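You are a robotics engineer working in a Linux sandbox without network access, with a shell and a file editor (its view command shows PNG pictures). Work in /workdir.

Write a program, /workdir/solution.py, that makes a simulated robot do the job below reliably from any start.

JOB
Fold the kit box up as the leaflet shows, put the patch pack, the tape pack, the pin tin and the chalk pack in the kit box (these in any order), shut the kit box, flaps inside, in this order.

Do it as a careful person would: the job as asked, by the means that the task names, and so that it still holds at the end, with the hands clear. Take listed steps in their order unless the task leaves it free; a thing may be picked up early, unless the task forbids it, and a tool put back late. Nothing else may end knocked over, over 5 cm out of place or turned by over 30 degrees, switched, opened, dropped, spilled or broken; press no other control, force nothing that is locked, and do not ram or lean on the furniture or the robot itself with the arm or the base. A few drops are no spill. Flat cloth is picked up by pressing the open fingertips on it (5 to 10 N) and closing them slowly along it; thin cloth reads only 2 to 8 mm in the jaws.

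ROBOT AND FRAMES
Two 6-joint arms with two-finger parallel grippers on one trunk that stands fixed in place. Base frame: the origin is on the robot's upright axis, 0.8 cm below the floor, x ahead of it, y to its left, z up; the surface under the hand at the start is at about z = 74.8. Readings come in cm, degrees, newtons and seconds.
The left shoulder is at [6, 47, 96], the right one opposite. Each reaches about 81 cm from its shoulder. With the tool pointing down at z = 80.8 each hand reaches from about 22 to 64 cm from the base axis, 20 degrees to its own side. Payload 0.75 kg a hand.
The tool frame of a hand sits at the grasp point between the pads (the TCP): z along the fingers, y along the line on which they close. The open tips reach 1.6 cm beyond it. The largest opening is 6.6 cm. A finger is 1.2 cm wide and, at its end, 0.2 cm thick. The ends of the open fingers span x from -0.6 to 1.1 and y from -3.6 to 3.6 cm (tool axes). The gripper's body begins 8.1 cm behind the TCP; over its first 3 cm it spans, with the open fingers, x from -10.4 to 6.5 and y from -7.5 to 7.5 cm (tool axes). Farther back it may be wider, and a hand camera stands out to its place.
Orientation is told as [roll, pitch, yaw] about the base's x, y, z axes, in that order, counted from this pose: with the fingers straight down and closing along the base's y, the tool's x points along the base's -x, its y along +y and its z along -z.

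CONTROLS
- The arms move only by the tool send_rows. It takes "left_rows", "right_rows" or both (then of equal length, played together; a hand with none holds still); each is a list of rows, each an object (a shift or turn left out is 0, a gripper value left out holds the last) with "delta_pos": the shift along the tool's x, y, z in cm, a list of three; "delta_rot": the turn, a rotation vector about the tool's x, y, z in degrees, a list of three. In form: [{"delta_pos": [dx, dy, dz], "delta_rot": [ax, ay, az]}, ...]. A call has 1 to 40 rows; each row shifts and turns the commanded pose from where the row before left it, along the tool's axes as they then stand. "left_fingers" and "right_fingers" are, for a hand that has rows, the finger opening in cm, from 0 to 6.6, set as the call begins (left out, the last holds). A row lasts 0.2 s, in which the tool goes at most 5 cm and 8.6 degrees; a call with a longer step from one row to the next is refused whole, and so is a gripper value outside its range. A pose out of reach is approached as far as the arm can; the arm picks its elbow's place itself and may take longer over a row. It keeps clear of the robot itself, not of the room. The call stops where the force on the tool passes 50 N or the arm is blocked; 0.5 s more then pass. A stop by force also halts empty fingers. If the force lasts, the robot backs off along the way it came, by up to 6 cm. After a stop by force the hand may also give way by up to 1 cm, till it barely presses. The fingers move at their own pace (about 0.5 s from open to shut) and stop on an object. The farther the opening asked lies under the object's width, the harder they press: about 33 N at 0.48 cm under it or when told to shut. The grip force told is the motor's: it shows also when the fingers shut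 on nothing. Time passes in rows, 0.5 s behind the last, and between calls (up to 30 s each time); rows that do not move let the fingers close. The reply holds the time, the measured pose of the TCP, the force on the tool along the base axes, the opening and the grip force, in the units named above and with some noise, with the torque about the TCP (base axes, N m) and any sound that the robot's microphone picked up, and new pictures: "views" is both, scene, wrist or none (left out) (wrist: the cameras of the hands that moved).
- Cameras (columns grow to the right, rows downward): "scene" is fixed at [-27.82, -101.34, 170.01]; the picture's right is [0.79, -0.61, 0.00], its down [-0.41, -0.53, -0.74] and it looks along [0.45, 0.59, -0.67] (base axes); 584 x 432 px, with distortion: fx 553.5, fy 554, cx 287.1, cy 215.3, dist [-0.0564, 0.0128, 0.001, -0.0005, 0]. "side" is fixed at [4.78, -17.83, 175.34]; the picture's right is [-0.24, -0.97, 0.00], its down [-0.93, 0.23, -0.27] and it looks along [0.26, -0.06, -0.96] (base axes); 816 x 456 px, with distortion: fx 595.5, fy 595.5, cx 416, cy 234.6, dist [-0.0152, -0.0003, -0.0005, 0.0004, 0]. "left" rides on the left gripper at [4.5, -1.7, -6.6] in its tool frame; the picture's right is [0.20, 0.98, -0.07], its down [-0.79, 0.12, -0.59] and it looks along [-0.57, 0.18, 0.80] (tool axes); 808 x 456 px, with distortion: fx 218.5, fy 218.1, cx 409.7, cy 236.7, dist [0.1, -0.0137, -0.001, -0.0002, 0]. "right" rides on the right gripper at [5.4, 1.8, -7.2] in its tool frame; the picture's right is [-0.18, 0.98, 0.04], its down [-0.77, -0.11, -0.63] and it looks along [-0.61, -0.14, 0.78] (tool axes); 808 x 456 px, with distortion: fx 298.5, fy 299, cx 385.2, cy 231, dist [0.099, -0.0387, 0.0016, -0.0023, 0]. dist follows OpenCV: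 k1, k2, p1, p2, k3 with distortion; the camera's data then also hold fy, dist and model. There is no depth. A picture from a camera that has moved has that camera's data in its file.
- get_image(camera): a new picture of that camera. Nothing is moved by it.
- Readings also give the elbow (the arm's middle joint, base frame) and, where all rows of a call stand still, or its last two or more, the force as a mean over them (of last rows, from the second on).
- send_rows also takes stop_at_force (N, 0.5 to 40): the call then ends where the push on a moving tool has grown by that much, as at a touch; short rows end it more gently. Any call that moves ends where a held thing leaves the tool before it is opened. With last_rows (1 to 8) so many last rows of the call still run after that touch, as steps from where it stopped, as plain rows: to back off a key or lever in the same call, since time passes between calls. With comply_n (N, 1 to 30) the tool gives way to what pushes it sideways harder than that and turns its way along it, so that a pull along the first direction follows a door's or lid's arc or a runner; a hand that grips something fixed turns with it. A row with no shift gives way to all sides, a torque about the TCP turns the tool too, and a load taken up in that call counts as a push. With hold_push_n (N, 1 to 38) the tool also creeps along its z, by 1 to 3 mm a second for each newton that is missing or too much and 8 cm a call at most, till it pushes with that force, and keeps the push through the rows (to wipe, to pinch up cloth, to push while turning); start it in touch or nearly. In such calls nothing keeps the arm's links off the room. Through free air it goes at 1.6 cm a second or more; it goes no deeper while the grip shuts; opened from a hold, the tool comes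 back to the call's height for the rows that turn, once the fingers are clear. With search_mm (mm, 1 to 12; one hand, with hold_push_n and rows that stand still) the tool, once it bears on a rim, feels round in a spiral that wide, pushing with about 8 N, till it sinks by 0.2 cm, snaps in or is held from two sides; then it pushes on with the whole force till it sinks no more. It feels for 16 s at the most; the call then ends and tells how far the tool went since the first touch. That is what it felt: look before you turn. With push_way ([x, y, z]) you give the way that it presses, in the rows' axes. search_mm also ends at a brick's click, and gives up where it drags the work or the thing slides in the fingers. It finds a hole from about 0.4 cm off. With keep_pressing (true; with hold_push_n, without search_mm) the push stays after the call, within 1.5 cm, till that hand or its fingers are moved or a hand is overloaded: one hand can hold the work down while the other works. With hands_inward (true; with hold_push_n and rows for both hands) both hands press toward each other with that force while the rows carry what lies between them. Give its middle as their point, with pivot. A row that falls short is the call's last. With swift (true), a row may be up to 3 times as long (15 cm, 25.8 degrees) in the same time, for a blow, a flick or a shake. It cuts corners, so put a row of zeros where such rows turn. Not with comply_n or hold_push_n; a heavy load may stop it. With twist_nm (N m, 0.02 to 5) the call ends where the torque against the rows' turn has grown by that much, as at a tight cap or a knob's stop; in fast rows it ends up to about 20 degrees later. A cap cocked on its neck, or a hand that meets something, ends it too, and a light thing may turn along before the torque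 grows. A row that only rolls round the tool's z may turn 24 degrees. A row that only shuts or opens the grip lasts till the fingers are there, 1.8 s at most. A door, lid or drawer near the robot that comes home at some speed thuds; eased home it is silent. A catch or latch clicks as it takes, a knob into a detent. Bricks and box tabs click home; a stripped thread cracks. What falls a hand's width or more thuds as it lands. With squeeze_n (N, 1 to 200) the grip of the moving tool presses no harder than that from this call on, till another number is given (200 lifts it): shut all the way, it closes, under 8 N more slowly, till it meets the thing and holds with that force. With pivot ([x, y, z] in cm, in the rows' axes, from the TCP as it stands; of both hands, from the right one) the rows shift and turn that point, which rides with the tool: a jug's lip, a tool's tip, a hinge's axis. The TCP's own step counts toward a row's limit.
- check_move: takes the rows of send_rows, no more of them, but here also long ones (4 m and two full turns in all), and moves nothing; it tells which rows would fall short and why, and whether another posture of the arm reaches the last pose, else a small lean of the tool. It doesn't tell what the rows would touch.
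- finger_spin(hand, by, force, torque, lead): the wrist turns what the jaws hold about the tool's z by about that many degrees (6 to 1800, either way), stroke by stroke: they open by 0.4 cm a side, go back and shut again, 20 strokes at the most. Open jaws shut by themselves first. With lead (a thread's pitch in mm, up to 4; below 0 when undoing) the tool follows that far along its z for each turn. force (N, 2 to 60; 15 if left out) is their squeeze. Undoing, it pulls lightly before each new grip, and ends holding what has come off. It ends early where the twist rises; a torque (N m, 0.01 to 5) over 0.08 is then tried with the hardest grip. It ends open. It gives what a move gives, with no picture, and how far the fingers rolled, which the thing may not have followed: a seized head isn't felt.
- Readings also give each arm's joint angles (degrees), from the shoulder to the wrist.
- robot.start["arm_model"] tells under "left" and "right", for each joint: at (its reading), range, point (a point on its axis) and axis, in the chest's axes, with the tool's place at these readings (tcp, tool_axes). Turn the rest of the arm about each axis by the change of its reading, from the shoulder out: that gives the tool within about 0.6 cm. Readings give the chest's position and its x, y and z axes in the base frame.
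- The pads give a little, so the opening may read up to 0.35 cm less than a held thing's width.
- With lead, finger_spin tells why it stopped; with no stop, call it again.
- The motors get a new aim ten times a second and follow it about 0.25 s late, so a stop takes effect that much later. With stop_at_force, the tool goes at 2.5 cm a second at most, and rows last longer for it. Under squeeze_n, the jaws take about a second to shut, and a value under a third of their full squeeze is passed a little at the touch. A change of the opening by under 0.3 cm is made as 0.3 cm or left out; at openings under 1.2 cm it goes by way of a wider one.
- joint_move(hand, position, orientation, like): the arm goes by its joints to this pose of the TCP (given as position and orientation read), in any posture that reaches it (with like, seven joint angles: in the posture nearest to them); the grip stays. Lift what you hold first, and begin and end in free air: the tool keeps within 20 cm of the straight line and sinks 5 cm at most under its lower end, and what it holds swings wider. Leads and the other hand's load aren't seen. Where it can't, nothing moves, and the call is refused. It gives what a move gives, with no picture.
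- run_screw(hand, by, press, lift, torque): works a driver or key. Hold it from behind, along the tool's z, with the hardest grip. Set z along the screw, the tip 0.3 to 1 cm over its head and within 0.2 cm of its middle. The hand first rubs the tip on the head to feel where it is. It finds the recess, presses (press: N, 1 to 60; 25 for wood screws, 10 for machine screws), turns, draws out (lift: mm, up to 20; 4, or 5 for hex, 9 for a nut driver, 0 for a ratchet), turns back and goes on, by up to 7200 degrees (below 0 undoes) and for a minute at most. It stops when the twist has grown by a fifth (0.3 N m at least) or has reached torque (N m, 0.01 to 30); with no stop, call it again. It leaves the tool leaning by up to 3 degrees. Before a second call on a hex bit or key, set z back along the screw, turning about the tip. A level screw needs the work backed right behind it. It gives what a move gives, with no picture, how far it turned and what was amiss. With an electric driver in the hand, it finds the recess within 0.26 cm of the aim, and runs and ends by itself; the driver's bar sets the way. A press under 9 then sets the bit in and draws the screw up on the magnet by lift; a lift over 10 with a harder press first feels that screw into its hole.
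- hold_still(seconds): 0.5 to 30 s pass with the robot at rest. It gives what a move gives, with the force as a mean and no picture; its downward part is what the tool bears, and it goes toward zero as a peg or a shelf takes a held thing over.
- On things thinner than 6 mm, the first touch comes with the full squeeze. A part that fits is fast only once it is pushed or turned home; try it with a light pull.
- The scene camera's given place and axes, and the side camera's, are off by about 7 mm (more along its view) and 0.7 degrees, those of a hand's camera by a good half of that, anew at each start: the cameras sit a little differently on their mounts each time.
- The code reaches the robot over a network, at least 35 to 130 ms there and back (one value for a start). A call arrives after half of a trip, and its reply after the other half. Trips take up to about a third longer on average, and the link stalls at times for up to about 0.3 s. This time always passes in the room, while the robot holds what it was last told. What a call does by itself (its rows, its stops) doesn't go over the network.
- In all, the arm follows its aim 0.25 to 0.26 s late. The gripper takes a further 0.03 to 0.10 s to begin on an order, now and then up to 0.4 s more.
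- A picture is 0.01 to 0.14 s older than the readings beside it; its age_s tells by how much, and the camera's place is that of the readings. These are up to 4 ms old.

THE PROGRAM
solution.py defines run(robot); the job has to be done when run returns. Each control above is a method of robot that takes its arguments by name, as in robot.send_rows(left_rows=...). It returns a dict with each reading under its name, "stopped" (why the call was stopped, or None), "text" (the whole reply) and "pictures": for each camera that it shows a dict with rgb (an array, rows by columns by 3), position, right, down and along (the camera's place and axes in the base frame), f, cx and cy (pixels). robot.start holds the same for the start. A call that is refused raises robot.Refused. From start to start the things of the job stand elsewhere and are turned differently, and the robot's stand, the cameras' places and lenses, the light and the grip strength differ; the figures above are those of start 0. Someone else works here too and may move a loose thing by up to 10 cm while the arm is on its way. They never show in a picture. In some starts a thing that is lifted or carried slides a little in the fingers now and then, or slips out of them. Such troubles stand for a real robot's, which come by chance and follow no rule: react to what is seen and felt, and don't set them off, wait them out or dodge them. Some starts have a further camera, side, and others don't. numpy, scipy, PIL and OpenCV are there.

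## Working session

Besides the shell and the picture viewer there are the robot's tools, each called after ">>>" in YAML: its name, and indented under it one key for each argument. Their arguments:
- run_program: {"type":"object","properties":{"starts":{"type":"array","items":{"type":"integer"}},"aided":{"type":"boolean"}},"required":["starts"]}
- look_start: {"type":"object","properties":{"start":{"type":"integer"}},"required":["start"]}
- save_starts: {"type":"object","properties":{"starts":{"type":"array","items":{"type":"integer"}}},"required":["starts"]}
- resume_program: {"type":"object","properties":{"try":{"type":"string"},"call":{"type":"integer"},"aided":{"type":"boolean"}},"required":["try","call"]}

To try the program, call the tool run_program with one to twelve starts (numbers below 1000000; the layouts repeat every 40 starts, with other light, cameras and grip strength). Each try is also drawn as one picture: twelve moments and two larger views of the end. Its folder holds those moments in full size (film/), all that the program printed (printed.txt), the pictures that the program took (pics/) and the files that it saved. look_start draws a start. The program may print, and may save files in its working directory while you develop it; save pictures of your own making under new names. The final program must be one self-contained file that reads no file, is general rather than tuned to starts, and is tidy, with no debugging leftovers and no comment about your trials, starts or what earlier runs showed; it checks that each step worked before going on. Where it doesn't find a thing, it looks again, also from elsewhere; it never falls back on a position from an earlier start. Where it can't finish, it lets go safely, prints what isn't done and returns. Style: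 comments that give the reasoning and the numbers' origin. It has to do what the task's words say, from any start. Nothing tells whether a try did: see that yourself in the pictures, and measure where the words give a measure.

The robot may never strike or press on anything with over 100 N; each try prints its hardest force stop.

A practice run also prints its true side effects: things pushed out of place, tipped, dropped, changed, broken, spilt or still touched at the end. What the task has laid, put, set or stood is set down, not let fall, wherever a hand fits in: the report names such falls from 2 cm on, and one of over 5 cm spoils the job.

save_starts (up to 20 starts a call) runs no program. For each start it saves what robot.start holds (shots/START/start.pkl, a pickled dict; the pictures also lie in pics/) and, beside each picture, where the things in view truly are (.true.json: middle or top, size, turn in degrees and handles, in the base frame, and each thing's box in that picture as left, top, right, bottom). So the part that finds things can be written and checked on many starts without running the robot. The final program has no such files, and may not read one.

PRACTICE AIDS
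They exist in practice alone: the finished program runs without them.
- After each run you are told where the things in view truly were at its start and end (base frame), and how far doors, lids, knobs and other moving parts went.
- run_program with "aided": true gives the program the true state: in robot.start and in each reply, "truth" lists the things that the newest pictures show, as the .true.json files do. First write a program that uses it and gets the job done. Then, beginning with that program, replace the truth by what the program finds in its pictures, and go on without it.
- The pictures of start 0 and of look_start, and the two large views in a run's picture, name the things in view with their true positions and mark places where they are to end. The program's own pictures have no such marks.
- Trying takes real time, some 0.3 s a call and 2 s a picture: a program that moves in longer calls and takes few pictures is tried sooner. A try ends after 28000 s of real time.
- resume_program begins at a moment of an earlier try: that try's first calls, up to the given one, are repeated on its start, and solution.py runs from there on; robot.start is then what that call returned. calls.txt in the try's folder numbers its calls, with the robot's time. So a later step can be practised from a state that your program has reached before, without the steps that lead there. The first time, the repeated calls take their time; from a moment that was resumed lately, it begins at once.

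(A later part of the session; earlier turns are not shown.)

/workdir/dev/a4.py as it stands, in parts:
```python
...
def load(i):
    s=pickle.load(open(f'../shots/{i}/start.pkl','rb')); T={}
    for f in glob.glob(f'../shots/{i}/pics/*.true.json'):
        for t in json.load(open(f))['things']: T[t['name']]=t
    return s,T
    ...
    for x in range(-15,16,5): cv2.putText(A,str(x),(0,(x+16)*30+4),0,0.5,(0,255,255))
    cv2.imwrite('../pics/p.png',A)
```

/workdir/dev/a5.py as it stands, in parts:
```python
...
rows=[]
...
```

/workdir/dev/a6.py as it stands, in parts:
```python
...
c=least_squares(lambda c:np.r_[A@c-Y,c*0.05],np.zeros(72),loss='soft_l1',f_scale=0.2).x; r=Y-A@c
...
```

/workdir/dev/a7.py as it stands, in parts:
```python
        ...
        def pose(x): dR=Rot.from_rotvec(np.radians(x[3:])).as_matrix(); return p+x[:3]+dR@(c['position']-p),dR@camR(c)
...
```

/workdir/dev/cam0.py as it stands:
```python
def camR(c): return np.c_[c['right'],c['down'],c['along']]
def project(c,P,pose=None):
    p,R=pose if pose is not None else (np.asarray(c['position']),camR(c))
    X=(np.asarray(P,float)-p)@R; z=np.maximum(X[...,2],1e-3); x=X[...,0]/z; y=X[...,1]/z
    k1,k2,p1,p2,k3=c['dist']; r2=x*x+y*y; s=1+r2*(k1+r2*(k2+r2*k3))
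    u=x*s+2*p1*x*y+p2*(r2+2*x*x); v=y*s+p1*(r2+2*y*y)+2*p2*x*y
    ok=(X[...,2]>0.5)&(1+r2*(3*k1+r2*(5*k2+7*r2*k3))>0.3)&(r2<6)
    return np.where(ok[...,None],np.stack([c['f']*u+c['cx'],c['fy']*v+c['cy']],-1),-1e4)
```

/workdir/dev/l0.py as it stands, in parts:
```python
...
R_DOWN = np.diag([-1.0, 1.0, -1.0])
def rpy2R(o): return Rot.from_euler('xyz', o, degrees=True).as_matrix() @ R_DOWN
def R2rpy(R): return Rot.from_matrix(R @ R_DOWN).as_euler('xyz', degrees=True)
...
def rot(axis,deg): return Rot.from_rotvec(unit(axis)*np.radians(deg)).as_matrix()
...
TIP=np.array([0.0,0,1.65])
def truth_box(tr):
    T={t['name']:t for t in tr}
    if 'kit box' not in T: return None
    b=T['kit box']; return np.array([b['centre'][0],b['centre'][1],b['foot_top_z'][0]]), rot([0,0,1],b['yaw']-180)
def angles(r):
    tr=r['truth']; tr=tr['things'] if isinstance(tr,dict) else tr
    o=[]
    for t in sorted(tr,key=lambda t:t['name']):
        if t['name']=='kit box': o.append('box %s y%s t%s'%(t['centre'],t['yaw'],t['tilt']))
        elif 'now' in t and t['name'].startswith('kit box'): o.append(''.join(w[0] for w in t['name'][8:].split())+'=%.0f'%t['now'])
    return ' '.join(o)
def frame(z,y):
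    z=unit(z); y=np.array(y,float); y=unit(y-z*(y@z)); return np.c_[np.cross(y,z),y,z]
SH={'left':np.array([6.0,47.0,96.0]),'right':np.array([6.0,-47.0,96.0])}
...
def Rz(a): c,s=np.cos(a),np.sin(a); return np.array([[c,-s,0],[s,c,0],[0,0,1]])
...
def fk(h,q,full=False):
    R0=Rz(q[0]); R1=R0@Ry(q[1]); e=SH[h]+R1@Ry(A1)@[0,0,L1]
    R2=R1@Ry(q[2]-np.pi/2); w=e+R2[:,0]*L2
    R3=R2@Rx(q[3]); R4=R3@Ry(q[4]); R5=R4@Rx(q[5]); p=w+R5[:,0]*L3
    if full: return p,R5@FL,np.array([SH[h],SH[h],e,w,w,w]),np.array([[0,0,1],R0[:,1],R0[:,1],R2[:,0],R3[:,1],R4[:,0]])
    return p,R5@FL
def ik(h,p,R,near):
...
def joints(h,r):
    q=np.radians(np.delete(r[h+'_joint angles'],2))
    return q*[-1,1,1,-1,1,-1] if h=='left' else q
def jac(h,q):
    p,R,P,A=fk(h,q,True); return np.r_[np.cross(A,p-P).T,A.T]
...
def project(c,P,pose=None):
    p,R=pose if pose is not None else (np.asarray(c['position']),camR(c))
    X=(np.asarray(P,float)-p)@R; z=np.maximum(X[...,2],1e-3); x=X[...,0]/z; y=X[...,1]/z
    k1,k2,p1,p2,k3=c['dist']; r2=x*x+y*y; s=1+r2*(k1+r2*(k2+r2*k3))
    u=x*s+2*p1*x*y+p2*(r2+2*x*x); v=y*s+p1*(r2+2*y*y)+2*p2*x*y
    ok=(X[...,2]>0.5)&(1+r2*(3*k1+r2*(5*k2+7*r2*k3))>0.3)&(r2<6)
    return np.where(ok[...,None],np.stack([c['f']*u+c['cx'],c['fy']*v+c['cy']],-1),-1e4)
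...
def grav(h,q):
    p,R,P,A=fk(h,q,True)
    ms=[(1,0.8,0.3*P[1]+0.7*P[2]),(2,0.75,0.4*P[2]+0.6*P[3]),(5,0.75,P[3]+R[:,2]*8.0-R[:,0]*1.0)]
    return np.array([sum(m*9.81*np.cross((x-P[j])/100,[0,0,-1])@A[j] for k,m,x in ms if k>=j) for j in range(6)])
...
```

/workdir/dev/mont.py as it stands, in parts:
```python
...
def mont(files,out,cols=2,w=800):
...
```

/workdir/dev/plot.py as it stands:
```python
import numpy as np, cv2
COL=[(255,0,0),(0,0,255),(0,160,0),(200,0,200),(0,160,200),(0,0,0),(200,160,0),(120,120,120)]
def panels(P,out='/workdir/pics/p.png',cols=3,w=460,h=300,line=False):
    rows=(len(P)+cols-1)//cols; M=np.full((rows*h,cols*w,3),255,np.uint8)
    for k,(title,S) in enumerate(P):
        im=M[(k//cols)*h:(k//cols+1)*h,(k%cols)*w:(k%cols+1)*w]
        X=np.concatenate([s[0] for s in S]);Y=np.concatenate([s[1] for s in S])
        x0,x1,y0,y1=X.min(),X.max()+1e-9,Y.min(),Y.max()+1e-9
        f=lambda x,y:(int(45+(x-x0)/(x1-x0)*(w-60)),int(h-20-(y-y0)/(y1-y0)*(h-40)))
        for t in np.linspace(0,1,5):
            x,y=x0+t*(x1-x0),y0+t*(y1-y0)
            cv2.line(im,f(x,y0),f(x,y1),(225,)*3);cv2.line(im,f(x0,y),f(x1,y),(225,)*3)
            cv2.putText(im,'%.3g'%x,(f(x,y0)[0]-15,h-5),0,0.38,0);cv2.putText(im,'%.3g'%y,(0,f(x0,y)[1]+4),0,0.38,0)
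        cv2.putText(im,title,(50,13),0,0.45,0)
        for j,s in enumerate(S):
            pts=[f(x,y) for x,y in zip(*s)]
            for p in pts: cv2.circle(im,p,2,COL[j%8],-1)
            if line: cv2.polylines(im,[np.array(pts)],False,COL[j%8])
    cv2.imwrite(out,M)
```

```bash
cd /workdir
cd dev; cat > mot0.py <<'EOF'
SAG=np.array([0,-.152,-.114,-.75,-.3,0]); BAND=np.array([.1,.166,.38,.18,.23,.2]); BANDG=np.array([0,.094,0,0,0,0])
def slerp(a,b,t): return a[0]+(b[0]-a[0])*t, a[1]@Rot.from_rotvec(Rot.from_matrix(a[1].T@b[1]).as_rotvec()*t).as_matrix()
class Rig:
    """poses are (fingertip point, axes) in true world"""
    def __init__(s,robot,off):
        s.r=robot; s.last=robot.start; s.off={h:np.radians(off[h]) for h in SH}; s.cmd={}; s.q={}; s.side={}; s.bias={}; s.log=[]
        for h in SH:
            p=np.array(s.last[h+'_position'])+[0,0,1]
            s.last=robot.joint_move(hand=h,position=p.tolist(),orientation=[0,0,0]); s.cmd[h]=(p,R_DOWN)
            s.q[h]=s.mq(h); s.side[h]=np.zeros(6); s.bias[h]=np.zeros(6)
    def mq(s,h): 
        q=joints(h,s.last); return q
    def tip(s,h,q): p,R=fk(h,q+s.off[h]); return p+R@TIP,R
    def at(s,h): return s.tip(h,s.mq(h))
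    def aim(s,h): return s.tip(h,s.q[h])
    def solve(s,h,pose,near):
        q=ik(h,pose[0]-pose[1]@TIP,pose[1],near+s.off[h])
        if q is None: raise RuntimeError('reach %s %s'%(h,pose[0]))
        return q-s.off[h]
    def go(s,left=None,right=None,step=2.5,turn=6.5,still=0,settle=0,**kw):
        G={h:[s.aim(h)]+(g if isinstance(g,list) else [g]) for h,g in (('left',left),('right',right)) if g is not None}
        Q={h:[s.q[h]] for h in G}
        for k in range(1,len(next(iter(G.values())))):
            n=max(1,*[int(np.ceil(max(np.linalg.norm(g[k][0]-g[k-1][0])/step,np.degrees(Rot.from_matrix(g[k][1].T@g[k-1][1]).magnitude())/turn))) for g in G.values()])
            for h,g in G.items():
                for i in range(1,n+1): Q[h].append(s.solve(h,slerp(g[k-1],g[k],i/n),Q[h][-1]))
        s.play({h:q[1:]+q[-1:]*still for h,q in Q.items()},**kw)
        for _ in range(settle):
            H=[h for h in G if np.linalg.norm(s.at(h)[0]-s.aim(h)[0])>0.12]
            if not H: break
            for h in H:
                e=np.degrees(s.q[h]-s.mq(h)); flip=(e*s.side[h]<0)&(np.abs(e)>0.12); s.side[h][flip]=np.sign(e[flip]); s.bias[h]+=0.7*e
            s.play({h:[s.q[h]] for h in H})
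        return s.last
    def play(s,Q,**kw):
        N=len(next(iter(Q.values())))
        for a in range(0,N,40):
            args=dict(kw)
            if a+40<N: args.pop('views',None)
            for h,P in Q.items():
                p0,R0=s.cmd[h]; rows=[]
                for q in P[a:a+40]:
                    dq=np.degrees(q-s.q[h]); s.side[h]=np.clip(s.side[h]+dq/0.1,-1,1); s.bias[h]*=np.exp(-np.abs(dq).max()/15); s.q[h]=q; g=grav(h,q)
                    p,R=fk(h,q+np.radians(SAG*g+s.side[h]*(BAND+BANDG*np.abs(g))+s.bias[h]))
                    rows.append({'delta_pos':(R0.T@(p-p0)).tolist(),'delta_rot':np.degrees(Rot.from_matrix(R0.T@R).as_rotvec()).tolist()}); p0,R0=p,R
                s.cmd[h]=(p0,R0); args[h+'_rows']=rows
            s.last=s.r.send_rows(**args); s.log.append((dict(s.q),s.last))
            extra=[l for l in s.last['text'].split('\n') if not l.startswith(('left','right','t:','chest','stops so'))]
            if extra: print('  !!',extra)
            if s.last['stopped']:
                for h in Q: s.cmd[h]=(np.array(s.last[h+'_position']),rpy2R(s.last[h+'_orientation'])); s.q[h]=s.mq(h)
                break
    def grip(s,h,w,n=3,**kw): s.play({h:[s.q[h]]*n},**{h+'_fingers':w},**kw)
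    def pic(s,cam): r=s.r.get_image(camera=cam); s.log.append((dict(s.q),r)); return r
    def save(s): pickle.dump(s.log,open('log.pkl','wb'))
OFF21={'left':[-0.46,-0.16,0.13,-1.21,-1.75,-0.29],'right':[-0.68,0.08,-0.01,-0.5,2.03,-1.41]}
class Ex(Rig):
    def __init__(s,robot):
        super().__init__(robot,OFF21); s.upd(robot.start['truth'])
    def upd(s,tr):
        x=truth_box(tr)
        if x: s.o=x[0]+[-0.18,-0.44,0.1]; s.B=x[1]@Rz(np.radians(-1.07))
    def P(s,p,R): return (s.o+s.B@np.array(p,float), s.B@R)
    def loc(s,h): return s.B.T@(s.at(h)[0]-s.o)
    def st(s,tag,h='right',cam=None):
        print(tag,h[0],s.loc(h),'e',s.B.T@(s.at(h)[0]-s.aim(h)[0]),'F',np.round(s.B.T@np.array(s.last[h+'_wrist_force'])),'op',s.last[h+'_opening'],angles(s.pic(cam)) if cam else '')
EOF
cat > mk.sh <<'EOF'
cd /workdir/dev; cat lib0.py kin0.py cam0.py vis0.py mot0.py > l0.py; cat l0.py $1 > ../solution.py; python3 -m py_compile ../solution.py
EOF
cat > e4.py <<'EOF'
def run(robot):
    b=Ex(robot); P=b.P; st=b.st
    RL=frame([0.1,-0.6,-0.8],[1,0,0]); RR=frame([0,0.0,-1],[-1,0,0])
    b.go(left=P([-4,5,10],RL),right=P([15.2,-3,10],RR),left_fingers=0,right_fingers=0); st('a'); st('a','left')
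    b.go(left=P([-4,5,1.2],RL),right=P([15.2,-3,1],RR),step=1); st('a'); st('a','left')
    b.go(left=P([-4,5,-0.6],RL),step=0.3); st('hold','left')
    b.go(right=P([15.2,-3,-0.15],RR),step=0.3); st('touch',cam='right')
    for x in [14.6,14.2,13.9,13.6]:
        b.go(right=P([x,-3,-0.05],RR),step=0.2); st('push%.1f'%x)
    st('',cam='right')
    for a in [5,10,20,30,45,60,90,110]:
        r=4.9 if a<40 else 4
        b.go(right=P([8.7+r*np.cos(np.radians(a)),-3,r*np.sin(np.radians(a))],RR),step=0.2); st('arc%d'%a,cam='right')
    b.go(right=P([14,-3,8],RR),step=0.5); st('rel',cam='side')
    robot.hold_still(seconds=10); st('wait',cam='side')
EOF
sh mk.sh e4.py
```

```text
(no output)
```

>>> run_program:
  starts: [21]
  aided: true

```text
start 21: the program ran to its end; ended at 45 s after 32 calls; force stops 0; side effects: kit box is still touched; picture: runs/006_start21/film.png
truly, at the start (base frame, cm): kit box middle [38.5, -10.6, 73.6], turned 170.0 degrees; patch pack middle [35.7, 28.8, 74.5], turned 119.0 degrees; kit box inside top [38.5, -10.7, 73.7], turned 170.0 degrees; tape pack middle [48.7, 17.7, 74.3], turned -111.0 degrees; pin tin middle [60.0, 18.8, 74.4], turned 78.0 degrees; chalk pack middle [56.2, 28.8, 74.4], turned -41.0 degrees; kit box right side middle [27.4, -8.5, 73.6], turned to -0.0 degrees (shut 90.0, open 0.0); kit box front wall middle [40.5, 0.1, 73.6], turned to -0.0 degrees (shut 90.0, open 0.0); kit box right front ear middle [29.4, 2.0, 73.6], turned to -0.0 degrees (shut 90.0, open 0.0); kit box wall top middle [41.0, 3.0, 73.6], turned to -0.0 degrees (shut 90.0, open 0.0); kit box inner wall middle [41.6, 5.9, 73.6], turned to -0.0 degrees (shut 90.0, open 0.0); kit box back wall middle [36.6, -21.2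, 73.6], turned to -0.0 degrees (shut 90.0, open 0.0); kit box right back ear middle [25.5, -19.1, 73.6], turned to 0.0 degrees (shut 90.0, open 0.0); kit box left side middle [49.7, -12.6, 73.6], turned to -0.0 degrees (shut 90.0, open 0.0); side wall middle [50.2, 37.9, 79.5], turned -90.0 degrees; kit box left front ear middle [51.6, -2.0, 73.6], turned to -0.0 degrees (shut 90.0, open 0.0)
truly, at the end (base frame, cm): kit box middle [38.6, -11.5, 73.6], turned 168.0 degrees; patch pack middle [35.7, 28.8, 74.5], turned 119.0 degrees; kit box inside top [38.6, -11.7, 73.7], turned 168.0 degrees; tape pack middle [48.7, 17.7, 74.3], turned -111.0 degrees; pin tin middle [60.0, 18.8, 74.4], turned 78.0 degrees; chalk pack middle [56.2, 28.8, 74.4], turned -41.0 degrees; kit box front wall middle [41.0, -1.0, 73.6], turned to 0.0 degrees (shut 90.0, open 0.0); kit box right front ear middle [29.9, 1.4, 73.6], turned to 0.0 degrees (shut 90.0, open 0.0); kit box wall top middle [41.6, 2.0, 73.6], turned to -0.0 degrees (shut 90.0, open 0.0); kit box right side middle [27.6, -9.1, 73.6], turned to 0.0 degrees (shut 90.0, open 0.0); kit box left side middle [49.7, -14.0, 73.6], turned to 0.6 degrees (shut 90.0, open 0.0); kit box inner wall middle [42.2, 4.8, 73.6], turned to -0.0 degrees (shut 90.0, open 0.0); kit box left back ear middle [47.4, -24.5, 73.6], turned to 0.0 degrees (shut 90.0, open 0.0); kit box left front ear middle [52.0, -3.5, 73.6], turned to 0.0 degrees (shut 90.0, open 0.0); kit box back wall middle [36.3, -22.1, 73.6], turned to -0.0 degrees (shut 90.0, open 0.0); kit box right back ear middle [25.3, -19.6, 73.6], turned to 0.0 degrees (shut 90.0, open 0.0)
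truly, parts that move: kit box right side turns from 90 (shut) to 0 (open) degrees: -0 at the start, -0 to -0 on the way, 0 at the end; kit box front wall turns from 90 (shut) to 0 (open) degrees: -0 at the start, -0 to -0 on the way, 0 at the end; kit box right front ear turns from 90 (shut) to 0 (open) degrees: -0 at the start, -0 to -0 on the way, 0 at the end; kit box wall top turns from 90 (shut) to 0 (open) degrees: -0 at the start, -0 to -0 on the way, -0 at the end; kit box inner wall turns from 90 (shut) to 0 (open) degrees: -0 at the start, -0 to -0 on the way, -0 at the end; kit box back wall turns from 90 (shut) to 0 (open) degrees: -0 at the start, -0 to -0 on the way, -0 at the end; kit box right back ear turns from 90 (shut) to 0 (open) degrees: 0 at the start, 0 to 0 on the way, 0 at the end; kit box left side turns from 90 (shut) to 0 (open) degrees: -0 at the start, -0 to 4.3 on the way, 0.6 at the end
1] F [-3.  3.  2.] op 0.0 
a r [15.08 -2.93  1.02] e [-0.12  0.07  0.02] F [1. 1. 1.] op 0.0 
a l [-4.06  5.01  1.17] e [-0.06  0.01 -0.03] F [-3.  2.  2.] op 0.0 
hold l [-3.49  4.39  0.76] e [ 0.51 -0.61  1.36] F [-5.  5. 15.] op 0.0 
touch r [14.84 -3.17 -0.19] e [-0.36 -0.17 -0.04] F [-6. -5.  6.] op 0.0 box [39.0, -11.3, 73.6] y170.0 t0 bw=0 fw=0 iw=-0 lbe=0 lfe=0 ls=0 rbe=0 rfe=0 rs=0 wt=-0
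push14.6 r [14.75 -3.08 -0.04] e [ 0.15 -0.08  0.01] F [ 6.  5. -2.] op 0.0 
push14.2 r [14.6  -3.22  0.02] e [ 0.4  -0.22  0.07] F [ 9.  6. -3.] op 0.0 
push13.9 r [14.5  -3.36  0.08] e [ 0.6  -0.36  0.13] F [ 8.  6. -2.] op 0.0 
push13.6 r [14.39 -3.52  0.09] e [ 0.79 -0.52  0.14] F [ 9.  5. -3.] op 0.0 
 r [14.39 -3.52  0.09] e [ 0.79 -0.52  0.14] F [ 9.  5. -3.] op 0.0 box [38.8, -11.5, 73.6] y168.0 t0 bw=-0 fw=0 iw=-0 lbe=0 lfe=0 ls=1 rbe=0 rfe=0 rs=0 wt=-0
arc5 r [14.24 -3.84  0.43] e [ 0.66 -0.84  0.  ] F [10.  5.  0.] op 0.0 box [38.6, -11.5, 73.6] y168.0 t0 bw=-0 fw=0 iw=-0 lbe=0 lfe=0 ls=4 rbe=0 rfe=0 rs=0 wt=-0
arc10 r [13.34 -2.99  0.81] e [-0.19  0.01 -0.04] F [ 4.  4. -3.] op 0.0 box [38.6, -11.5, 73.6] y168.0 t0 bw=0 fw=0 iw=-0 lbe=0 lfe=0 ls=1 rbe=0 rfe=0 rs=0 wt=-0
arc20 r [13.25 -3.09  1.62] e [-0.06 -0.09 -0.06] F [ 4.  5. -3.] op 0.0 box [38.6, -11.5, 73.6] y168.0 t0 bw=0 fw=0 iw=-0 lbe=0 lfe=0 ls=1 rbe=0 rfe=0 rs=0 wt=-0
arc30 r [12.97 -3.1   2.37] e [ 0.02 -0.1  -0.08] F [ 6.  5. -3.] op 0.0 box [38.6, -11.5, 73.6] y168.0 t0 bw=0 fw=0 iw=-0 lbe=0 lfe=0 ls=1 rbe=0 rfe=0 rs=0 wt=-0
arc45 r [11.58 -3.06  2.83] e [ 0.06 -0.06 -0.  ] F [ 4.  5. -2.] op 0.0 box [38.6, -11.5, 73.6] y168.0 t0 bw=0 fw=0 iw=-0 lbe=0 lfe=0 ls=1 rbe=0 rfe=0 rs=0 wt=-0
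arc60 r [10.73 -3.03  3.46] e [ 0.03 -0.03 -0.  ] F [ 5.  5. -1.] op 0.0 box [38.6, -11.5, 73.6] y168.0 t0 bw=-0 fw=0 iw=-0 lbe=0 lfe=0 ls=1 rbe=0 rfe=0 rs=0 wt=-0
arc90 r [ 8.65 -2.97  4.05] e [-0.05  0.03  0.05] F [ 5.  5. -2.] op 0.0 box [38.6, -11.5, 73.6] y168.0 t0 bw=-0 fw=0 iw=-0 lbe=0 lfe=0 ls=1 rbe=0 rfe=0 rs=0 wt=-0
arc110 r [ 7.27 -3.    3.75] e [-0.06  0.   -0.01] F [ 4.  4. -1.] op 0.0 box [38.6, -11.5, 73.6] y168.0 t0 bw=-0 fw=0 iw=-0 lbe=0 lfe=0 ls=1 rbe=0 rfe=0 rs=0 wt=-0
rel r [13.77 -2.83  7.88] e [-0.23  0.17 -0.12] F [-5. -5.  1.] op 0.0 box [38.6, -11.5, 73.6] y168.0 t0 bw=-0 fw=0 iw=-0 lbe=0 lfe=0 ls=1 rbe=0 rfe=0 rs=0 wt=-0
wait r [13.77 -2.83  7.88] e [-0.23  0.17 -0.12] F [-5. -5.  1.] op 0.0 box [38.6, -11.5, 73.6] y168.0 t0 bw=-0 fw=0 iw=-0 lbe=0 lfe=0 ls=1 rbe=0 rfe=0 rs=0 wt=-0
```

```bash
cd /workdir/dev; cat > e5.py <<'EOF'
def run(robot):
    b=Ex(robot); P=b.P; st=b.st; D=[]
    for h,pt,R in (('left',[-4,25,0],frame([0.1,-0.3,-0.9],[1,0,0])),('right',[16,-17,0],frame([0.2,0,-1],[-1,1,0]))):
        b.go(**{h:P(np.add(pt,[0,0,10]),R),h+'_fingers':0}); b.go(**{h:P(np.add(pt,[0,0,1]),R)},step=1)
        for d in ([0,0,-.2],[0,0,-.7],[0,0,-1.1],[.6,0,-1.1],[1.2,0,-1.1],[0,0,-1.1],[-.6,0,-1.1],[-1.2,0,-1.1],[0,0,-1.1],[0,.6,-1.1],[0,1.2,-1.1],[0,0,-1.1],[0,-.6,-1.1],[0,-1.2,-1.1]):
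            b.go(**{h:P(np.add(pt,d),R)},step=.3,still=3); q=b.mq(h)
            D.append((np.degrees(b.q[h]-q),jac(h,q).T@np.r_[np.array(b.last[h+'_wrist_force'])/100,b.last[h+'_moment']],b.loc(h)-pt,d,b.last[h+'_wrist_force']))
        b.go(**{h:P(np.add(pt,[0,0,10]),R)})
    pickle.dump(D,open('D.pkl','wb'))
    b.go(right=(np.array([30,-15,80.]),R_DOWN))
    r=robot.check_move(right_rows=[{'delta_pos':[1,0,0]}]*15); print(b.cmd['right'][0],{k:v for k,v in r.items() if k not in('truth','pictures')})
    b.go(right=(np.array([30,-15,80.]),rot([0,0,1],90)@R_DOWN))
    r=robot.check_move(right_rows=[{'delta_pos':[0,1,0]}]*15); print(b.cmd['right'][0],r['text'])
EOF
sh mk.sh e5.py
```

```text
(no output)
```

>>> run_program:
  starts: [21]
  aided: true

```text
start 21: the program ran to its end; ended at 73 s after 40 calls; force stops 2, the hardest at 54 N; side effects: none; picture: runs/007_start21/film.png
truly, at the start (base frame, cm): kit box middle [38.5, -10.6, 73.6], turned 170.0 degrees; patch pack middle [35.7, 28.8, 74.5], turned 119.0 degrees; kit box inside top [38.5, -10.7, 73.7], turned 170.0 degrees; tape pack middle [48.7, 17.7, 74.3], turned -111.0 degrees; pin tin middle [60.0, 18.8, 74.4], turned 78.0 degrees; chalk pack middle [56.2, 28.8, 74.4], turned -41.0 degrees; kit box right side middle [27.4, -8.5, 73.6], turned to -0.0 degrees (shut 90.0, open 0.0); kit box front wall middle [40.5, 0.1, 73.6], turned to -0.0 degrees (shut 90.0, open 0.0); kit box right front ear middle [29.4, 2.0, 73.6], turned to -0.0 degrees (shut 90.0, open 0.0); kit box wall top middle [41.0, 3.0, 73.6], turned to -0.0 degrees (shut 90.0, open 0.0); kit box inner wall middle [41.6, 5.9, 73.6], turned to -0.0 degrees (shut 90.0, open 0.0); kit box back wall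 middle [36.6, -21.2, 73.6], turned to -0.0 degrees (shut 90.0, open 0.0); kit box right back ear middle [25.5, -19.1, 73.6], turned to 0.0 degrees (shut 90.0, open 0.0); kit box left side middle [49.7, -12.6, 73.6], turned to -0.0 degrees (shut 90.0, open 0.0); side wall middle [50.2, 37.9, 79.5], turned -90.0 degrees; kit box left front ear middle [51.6, -2.0, 73.6], turned to -0.0 degrees (shut 90.0, open 0.0)
truly, at the end (base frame, cm): kit box middle [38.5, -10.6, 73.6], turned 170.0 degrees; patch pack middle [35.7, 28.8, 74.5], turned 119.0 degrees; kit box inside top [38.5, -10.7, 73.7], turned 170.0 degrees; tape pack middle [48.7, 17.7, 74.3], turned -111.0 degrees; pin tin middle [60.0, 18.8, 74.4], turned 78.0 degrees; chalk pack middle [56.2, 28.8, 74.4], turned -41.0 degrees; kit box right side middle [27.4, -8.5, 73.6], turned to -0.0 degrees (shut 90.0, open 0.0); kit box right back ear middle [25.5, -19.1, 73.6], turned to 0.0 degrees (shut 90.0, open 0.0); kit box back wall middle [36.6, -21.2, 73.6], turned to -0.0 degrees (shut 90.0, open 0.0); kit box inner wall middle [41.6, 5.9, 73.6], turned to -0.0 degrees (shut 90.0, open 0.0); kit box wall top middle [41.0, 3.0, 73.6], turned to -0.0 degrees (shut 90.0, open 0.0); kit box right lid wing middle [24.6, -29.8, 73.6], turned to 0.0 degrees (shut 90.0, open 0.0); kit box right front ear middle [29.4, 2.0, 73.6], turned to -0.0 degrees (shut 90.0, open 0.0); kit box lid middle [34.8, -31.4, 73.6], turned to 0.0 degrees (shut 90.0, open 0.0); kit box front wall middle [40.5, 0.1, 73.6], turned to -0.0 degrees (shut 90.0, open 0.0); kit box left side middle [49.7, -12.6, 73.6], turned to -0.0 degrees (shut 90.0, open 0.0)
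truly, parts that move: kit box right side turns from 90 (shut) to 0 (open) degrees: -0 at the start, -0 to -0 on the way, -0 at the end; kit box front wall turns from 90 (shut) to 0 (open) degrees: -0 at the start, -0 to -0 on the way, -0 at the end; kit box right front ear turns from 90 (shut) to 0 (open) degrees: -0 at the start, -0 to -0 on the way, -0 at the end; kit box wall top turns from 90 (shut) to 0 (open) degrees: -0 at the start, -0 to -0 on the way, -0 at the end; kit box inner wall turns from 90 (shut) to 0 (open) degrees: -0 at the start, -0 to -0 on the way, -0 at the end; kit box back wall turns from 90 (shut) to 0 (open) degrees: -0 at the start, -0 to -0 on the way, -0 at the end; kit box right back ear turns from 90 (shut) to 0 (open) degrees: 0 at the start, 0 to 0 on the way, 0 at the end; kit box left side turns from 90 (shut) to 0 (open) degrees: -0 at the start, -0 to -0 on the way, -0 at the end
  !! ['stopped in row 4 (left hand): the force on the tool passed its limit at 54 N (the readings are from after the stop); the commanded pose is now the measured one']
  !! ['stopped in row 3 (right hand): the force on the tool passed its limit at 50 N (the readings are from after the stop); the commanded pose is now the measured one']
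[ 29.91 -13.92  81.83] {'stopped': None, 'text': "right hand would fall short: row 12, 13, 14, 15 (row 12: the arm would meet the robot's body; short by 1.0 cm and 0.0 degrees; no clear posture reaches the last pose from here)", 'right hand would fall short': "row 12, 13, 14, 15 (row 12: the arm would meet the robot's body; short by 1.0 cm and 0.0 degrees; no clear posture reaches the last pose from here)"}
[ 29.9  -13.91  81.83] right hand would fall short: row 11, 12, 13, 14, 15 (row 11: the arm would meet the robot's body; short by 0.4 cm and 0.0 degrees; no clear posture reaches the last pose from here)
```

```bash
cd /workdir/dev; python3 -c "
from l0 import *
import glob
D=pickle.load(open(sorted(glob.glob('../runs/*/D.pkl'))[-1],'rb'))
for e,t,p,d,F in D[:14]: print(d,p,F,e,t)
E=np.array([d[0] for d in D]);T=np.array([d[1] for d in D])
for j in range(6): print(j,np.polyfit(T[:14,j],E[:14,j],1),np.polyfit(T[14:,j],E[14:,j],1),np.corrcoef(T[:,j],E[:,j])[0,1])
"
cat > a9.py <<'EOF'
from a4 import *
ims=[]
for i in (0,6,12,25,13,14,3,34):
    s,T=load(i); o,B=truth_box(T.values()); c=s['pictures']['side']; S=4
    Y,X=np.meshgrid(np.arange(50*S,-70*S,-1)/S,np.arange(85*S,5*S,-1)/S)
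    uv=project(c,np.stack([X,Y,X*0+o[2]],-1)).astype(np.float32)
    im=cv2.remap(c['rgb'],uv[...,0],uv[...,1],cv2.INTER_CUBIC)[...,::-1].copy()
    for x in range(10,90,10):
        for y in range(-70,51,10): cv2.circle(im,((50-y)*S,(85-x)*S),3 if y==0 and x==40 else 1,(0,0,255),-1)
    cv2.putText(im,str(i),(5,20),0,0.7,(0,255,255),2); ims.append(im)
cv2.imwrite('../pics/p.png',np.vstack([np.hstack(ims[:4]),np.hstack(ims[4:])]))
EOF
python3 a9.py
```

```text
[0, 0, -0.2] [-0.21  0.14  0.23] [-13.2, 13.9, 22.7] [-0.19  0.75 -0.28 -0.2  -0.99  0.31] [ 0.48 -6.    3.02  0.33  2.97 -0.1 ]
[0, 0, -0.7] [-0.21  0.17  0.17] [-20.6, 19.3, 31.5] [-0.29  1.38 -0.36 -0.51 -1.56  0.7 ] [-0.08 -7.9   5.    0.43  4.6  -0.12]
[0, 0, -1.1] [-0.25  0.12  0.2 ] [-1.3, 2.3, 4.6] [0. 0. 0. 0. 0. 0.] [ 0.4  -1.49  0.04  0.01  0.33 -0.07]
[0.6, 0, -1.1] [ 0.76 -0.18  0.24] [-17.2, 14.9, 25.2] [-0.01  1.89 -0.42 -0.07 -0.62  0.27] [-0.49 -6.48  3.9   0.29  3.74 -0.05]
[1.2, 0, -1.1] [ 0.83 -0.17  0.23] [-20.9, 19.3, 30.0] [ 0.16  2.13 -0.83 -0.16 -1.34  0.8 ] [-0.11 -7.46  5.15  0.42  4.72 -0.13]
[0, 0, -1.1] [ 0.69 -0.13  0.24] [-1.3, 2.6, 8.2] [-0.19  1.67 -0.04 -0.21  0.1   0.26] [ 0.43 -2.99 -0.62 -0.01  0.38 -0.02]
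[-0.6, 0, -1.1] [ 0.55 -0.16  0.24] [3.8, -1.3, 0.7] [-0.38  1.46  0.23  0.42  0.83 -0.84] [ 0.78 -1.2  -1.85  0.02 -0.93  0.05]
[-1.2, 0, -1.1] [ 0.19 -0.07  0.28] [6.7, -3.0, 0.3] [-0.68  1.36  0.57  0.42  0.57 -0.72] [ 1.06 -1.6  -3.06 -0.05 -1.39  0.08]
[0, 0, -1.1] [ 0.37 -0.09  0.27] [-14.5, 14.6, 23.4] [-0.39  1.77 -0.14  0.49 -0.9  -0.14] [ 0.36 -6.2   3.28  0.26  3.08 -0.14]
[0, 0.6, -1.1] [ 0.29 -0.1   0.25] [-2.9, 1.1, 7.3] [ 0.46  1.66 -0.04  0.62 -0.2  -0.34] [-0.56 -2.5  -0.26 -0.21  0.66 -0.06]
[0, 1.2, -1.1] [ 0.23 -0.11  0.25] [-0.8, -2.9, 5.0] [ 1.21  1.45  0.34  0.67  0.02 -0.05] [-1.29 -2.38 -1.52 -0.4   0.11  0.03]
[0, 0, -1.1] [ 0.29 -0.11  0.23] [-14.7, 14.3, 23.5] [-0.19  1.77 -0.14 -0.21 -0.9   0.16] [ 0.12 -6.24  3.27  0.29  3.12 -0.08]
[0, -0.6, -1.1] [ 0.38 -0.13  0.27] [-16.3, 18.7, 26.3] [-0.92  2.   -0.46 -0.24 -1.19 -0.14] [ 1.08 -6.6   4.36  0.58  3.7  -0.09]
[0, -1.2, -1.1] [ 0.4  -0.09  0.25] [-20.0, 23.8, 30.2] [-1.65  2.23 -0.9  -0.35 -1.45 -0.24] [ 1.6  -7.    6.1   0.88  4.71 -0.1 ]
0 [-0.81 -0.  ] [-0.79  0.12] -0.9378865018010181
1 [-0.11  1.  ] [-0.07  1.  ] -0.41797586262180514
2 [-0.13  0.07] [-0.15 -0.08] -0.8590062838714811
3 [-0.9   0.23] [-1.    0.01] -0.6024740953167442
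4 [-0.34  0.18] [-0.3 -0.2] -0.934025862471325
5 [-4.46 -0.26] [-2.72 -0.02] -0.46766721038995196
```

View /workdir/pics/p.png

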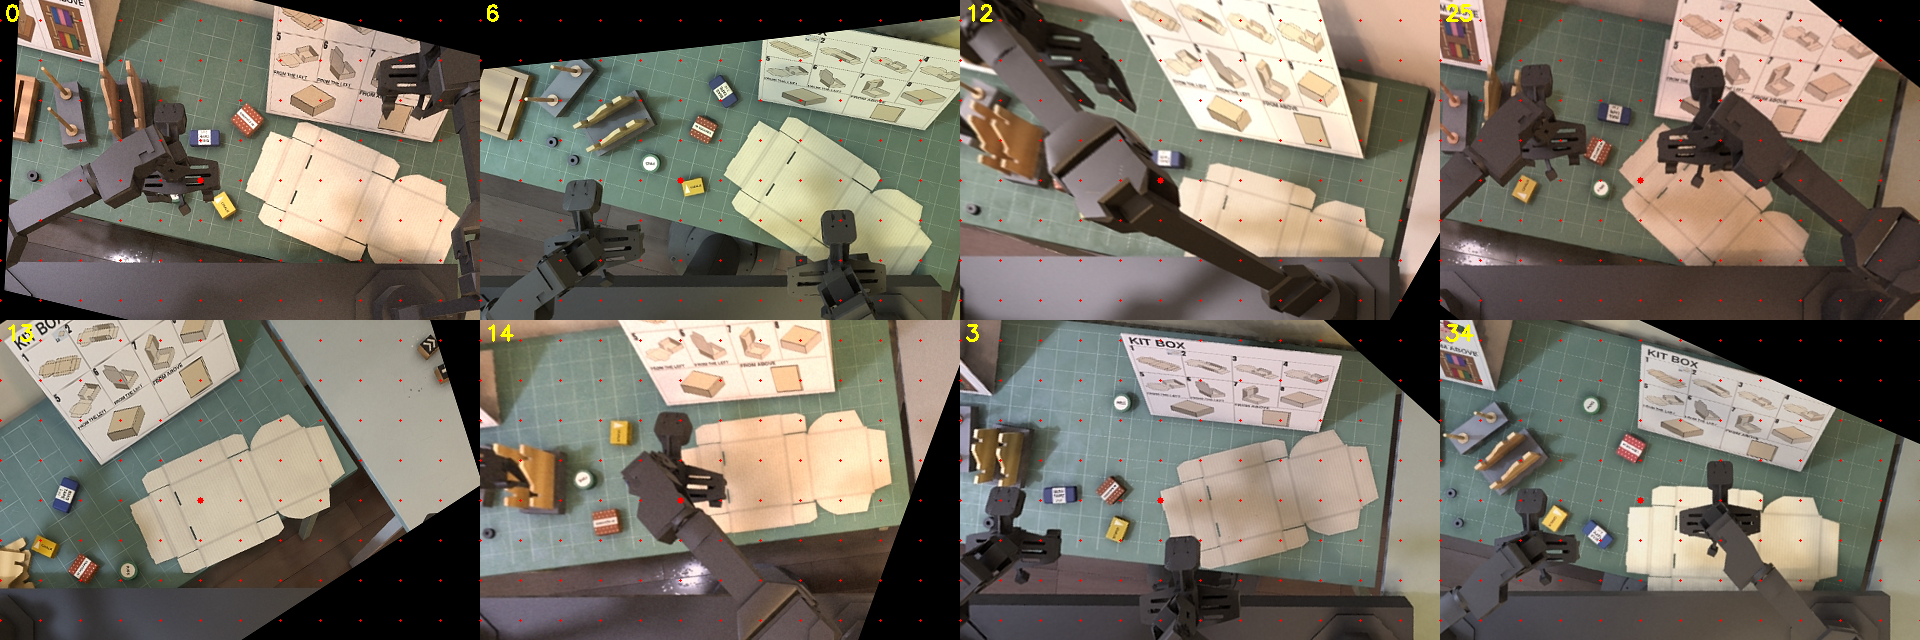

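```bash
cd /workdir/dev
python3 - <<'EOF'
s=open('mot0.py').read()
s=s.replace("SAG=","COMP=np.array([.8,.15,.12,.85,.32,3.5]); SAG=")
s=s.replace("s.bias={}; s.log=[]","s.bias={}; s.log=[]; s.F={h:np.zeros(3) for h in SH}")
s=s.replace("+s.bias[h]))\n","+s.bias[h]+COMP*(jac(h,q)[:3].T@s.F[h])/100))\n")
open('mot0.py','w').write(s)
EOF
cat > e6.py <<'EOF'
def run(robot):
    b=Ex(robot); P=b.P; st=b.st
    RL=frame([0.1,-0.6,-0.8],[1,0,0]); RR=frame([-0.4,0.0,-1],[-1,0,0])
    b.go(left=P([-3,5,10],RL),right=P([15.2,-3,10],RR),left_fingers=0,right_fingers=0)
    b.go(left=P([-3,5,1.2],RL),right=P([15.2,-3,1],RR),step=1)
    b.go(left=P([-3,5,0.7],RL),step=0.3); b.F['left']=np.array([0,0,-18.]); b.go(left=P([-3,5,0.6],RL)); st('hold','left')
    b.go(right=P([15.2,-3,-0.1],RR),step=0.3); st('touch')
    b.go(right=P([14.0,-3,-0.1],RR),step=0.2); st('push')
    b.F['right']=b.B@[-4,0,0]; b.go(right=P([14.0,-3,-0.1],RR),still=2);  st('4N',cam='right')
    for a in [10,20,35,50]:
        u=np.array([np.cos(np.radians(a)),0,np.sin(np.radians(a))]); b.F['right']=-4*b.B@u
        b.go(right=P([8.7,-3,0]+5.3*u,RR),step=0.2); st('arc%d'%a,cam='right')
    b.F['right']*=0
    b.go(right=P([15.2,-3,4],RR),step=0.5); st('rel',cam='right')
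    b.go(right=P([15.2,-3,0.1],RR),step=0.5); b.go(right=P([12,-3,0.3],RR),step=0.5); st('under',cam='right')
    for x,z in ((9,4),(7,3.6),(5,2)):
        RR=frame([-0.1,0.3,-1],[-1,0,0])
        b.go(right=[P([11,-3,3],RR),P([9,-3,4],RR),P([x,-3,z],RR)],step=0.5); st('fold',cam='right')
        b.go(right=[P([9,-3,4],RR),P([14,-3,3],RR)],step=0.5); st('rel',cam='right')
    robot.hold_still(seconds=20); st('wait',cam='right')
EOF
sh mk.sh e6.py
```

```text
(no output)
```

>>> run_program:
  starts: [21]
  aided: true

```text
start 21: the program crashed; ended at 2 s after 2 calls; force stops 0; side effects: none; picture: runs/008_start21/film.png
truly, at the start (base frame, cm): kit box middle [38.5, -10.6, 73.6], turned 170.0 degrees; patch pack middle [35.7, 28.8, 74.5], turned 119.0 degrees; kit box inside top [38.5, -10.7, 73.7], turned 170.0 degrees; tape pack middle [48.7, 17.7, 74.3], turned -111.0 degrees; pin tin middle [60.0, 18.8, 74.4], turned 78.0 degrees; chalk pack middle [56.2, 28.8, 74.4], turned -41.0 degrees; kit box right side middle [27.4, -8.5, 73.6], turned to -0.0 degrees (shut 90.0, open 0.0); kit box front wall middle [40.5, 0.1, 73.6], turned to -0.0 degrees (shut 90.0, open 0.0); kit box right front ear middle [29.4, 2.0, 73.6], turned to -0.0 degrees (shut 90.0, open 0.0); kit box wall top middle [41.0, 3.0, 73.6], turned to -0.0 degrees (shut 90.0, open 0.0); kit box inner wall middle [41.6, 5.9, 73.6], turned to -0.0 degrees (shut 90.0, open 0.0); kit box back wall middle [36.6, -21.2, 73.6], turned to -0.0 degrees (shut 90.0, open 0.0); kit box right back ear middle [25.5, -19.1, 73.6], turned to 0.0 degrees (shut 90.0, open 0.0); kit box left side middle [49.7, -12.6, 73.6], turned to -0.0 degrees (shut 90.0, open 0.0); side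 wall middle [50.2, 37.9, 79.5], turned -90.0 degrees; kit box left front ear middle [51.6, -2.0, 73.6], turned to -0.0 degrees (shut 90.0, open 0.0)
truly, at the end (base frame, cm): kit box middle [38.5, -10.6, 73.6], turned 170.0 degrees; patch pack middle [35.7, 28.8, 74.5], turned 119.0 degrees; kit box inside top [38.5, -10.7, 73.7], turned 170.0 degrees; tape pack middle [48.7, 17.7, 74.3], turned -111.0 degrees; pin tin middle [60.0, 18.8, 74.4], turned 78.0 degrees; chalk pack middle [56.2, 28.8, 74.4], turned -41.0 degrees; kit box right side middle [27.4, -8.5, 73.6], turned to -0.0 degrees (shut 90.0, open 0.0); kit box front wall middle [40.5, 0.1, 73.6], turned to -0.0 degrees (shut 90.0, open 0.0); kit box right front ear middle [29.4, 2.0, 73.6], turned to -0.0 degrees (shut 90.0, open 0.0); kit box wall top middle [41.0, 3.0, 73.6], turned to -0.0 degrees (shut 90.0, open 0.0); kit box inner wall middle [41.6, 5.9, 73.6], turned to -0.0 degrees (shut 90.0, open 0.0); kit box back wall middle [36.6, -21.2, 73.6], turned to -0.0 degrees (shut 90.0, open 0.0); kit box right back ear middle [25.5, -19.1, 73.6], turned to 0.0 degrees (shut 90.0, open 0.0); kit box left side middle [49.7, -12.6, 73.6], turned to -0.0 degrees (shut 90.0, open 0.0); side wall middle [50.2, 37.9, 79.5], turned -90.0 degrees; kit box left front ear middle [51.6, -2.0, 73.6], turned to -0.0 degrees (shut 90.0, open 0.0)
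truly, parts that move: kit box right side turns from 90 (shut) to 0 (open) degrees: -0 at the start, -0 to -0 on the way, -0 at the end; kit box front wall turns from 90 (shut) to 0 (open) degrees: -0 at the start, -0 to -0 on the way, -0 at the end; kit box right front ear turns from 90 (shut) to 0 (open) degrees: -0 at the start, -0 to -0 on the way, -0 at the end; kit box wall top turns from 90 (shut) to 0 (open) degrees: -0 at the start, -0 to -0 on the way, -0 at the end; kit box inner wall turns from 90 (shut) to 0 (open) degrees: -0 at the start, -0 to -0 on the way, -0 at the end; kit box back wall turns from 90 (shut) to 0 (open) degrees: -0 at the start, -0 to -0 on the way, -0 at the end; kit box right back ear turns from 90 (shut) to 0 (open) degrees: 0 at the start, 0 to 0 on the way, 0 at the end; kit box left side turns from 90 (shut) to 0 (open) degrees: -0 at the start, -0 to -0 on the way, -0 at the end
Traceback (most recent call last):
  File "solution.py", line 194, in run
    b.go(left=P([-3,5,10],RL),right=P([15.2,-3,10],RR),left_fingers=0,right_fingers=0)
    ~~~~^^^^^^^^^^^^^^^^^^^^^^^^^^^^^^^^^^^^^^^^^^^^^^^^^^^^^^^^^^^^^^^^^^^^^^^^^^^^^^
  File "solution.py", line 150, in go
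    for i in range(1,n+1): Q[h].append(s.solve(h,slerp(g[k-1],g[k],i/n),Q[h][-1]))
                                       ~~~~~~~^^^^^^^^^^^^^^^^^^^^^^^^^^^^^^^^^^^
  File "solution.py", line 142, in solve
    if q is None: raise RuntimeError('reach %s %s'%(h,pose[0]))
                  ^^^^^^^^^^^^^^^^^^^^^^^^^^^^^^^^^^^^^^^^^^^^^
RuntimeError: reach right [ 51.54 -16.31  84.41]
```

```bash
cd /workdir/dev; cat > dry.py <<'EOF'
# kinematics-only stand-in for the robot: catches reach and row-limit errors before a real try
import sys,runpy,json,glob,io,contextlib,os
from l0 import *
from a4 import load
class Mock:
    class Refused(Exception): pass
    def __init__(s,i):
        s.start,T=load(i); s.start['truth']=list(T.values()); s.c={h:(np.array(s.start[h+'_position']),R_DOWN) for h in SH}; s.q={h:joints(h,s.start) for h in SH}; s.op={h:6.6 for h in SH}; s.n=0; s.t=0
    def rep(s):
        r=dict(s.start); r['text']='t: 0'; s.n+=1
        for h in SH:
            r[h+'_position']=list(s.c[h][0]); r[h+'_orientation']=list(R2rpy(s.c[h][1])); q=np.degrees(s.q[h])*([-1,1,1,-1,1,-1] if h=='left' else 1); r[h+'_joint angles']=list(np.insert(q,2,0)); r[h+'_opening']=s.op[h]
        return r
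    def set(s,h,p,R):
        q=ik(h,p,R,s.q[h]); assert q is not None,'reach'
        d=np.degrees(q)
        if (d<[-175,-104,2,-175,-105,-175]).any() or (d>[175,70,178,175,126,175]).any(): print('LIMIT call',s.n+1,h,d,file=sys.stderr)
        if np.degrees(np.abs(q-s.q[h])).max()>25: print('JUMP call',s.n+1,h,d,file=sys.stderr)
        s.c[h]=(p,R); s.q[h]=q
    def joint_move(s,hand,position,orientation,like=None): s.set(hand,np.array(position),rpy2R(orientation)); return s.rep()
    def send_rows(s,**k):
        for h in SH:
            s.op[h]=k.get(h+'_fingers',s.op[h])
            for r in k.get(h+'_rows',[]):
                assert np.linalg.norm(r['delta_pos'])<=5 and np.linalg.norm(r['delta_rot'])<=8.6,r
                p,R=s.c[h]; s.set(h,p+R@r['delta_pos'],R@Rot.from_rotvec(np.radians(r['delta_rot'])).as_matrix())
        s.t+=0.6+0.2*len(k.get('left_rows',k.get('right_rows')))
        return s.rep()
    def get_image(s,camera): return s.rep()
    def hold_still(s,seconds): return s.rep()
m=Mock(int(sys.argv[1])); f=runpy.run_path('../solution.py')['run']; os.chdir('/tmp')
with contextlib.redirect_stdout(io.StringIO()): f(m)
print('dry ok',m.n,'calls',int(m.t),'s')
EOF
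sed -i 's/RR=frame(\[-0.4,0.0,-1\]/RR=frame([-0.1,0.0,-1]/' e6.py; sh mk.sh e6.py; python3 dry.py 21
```

```text
dry ok 37 calls 49 s
```

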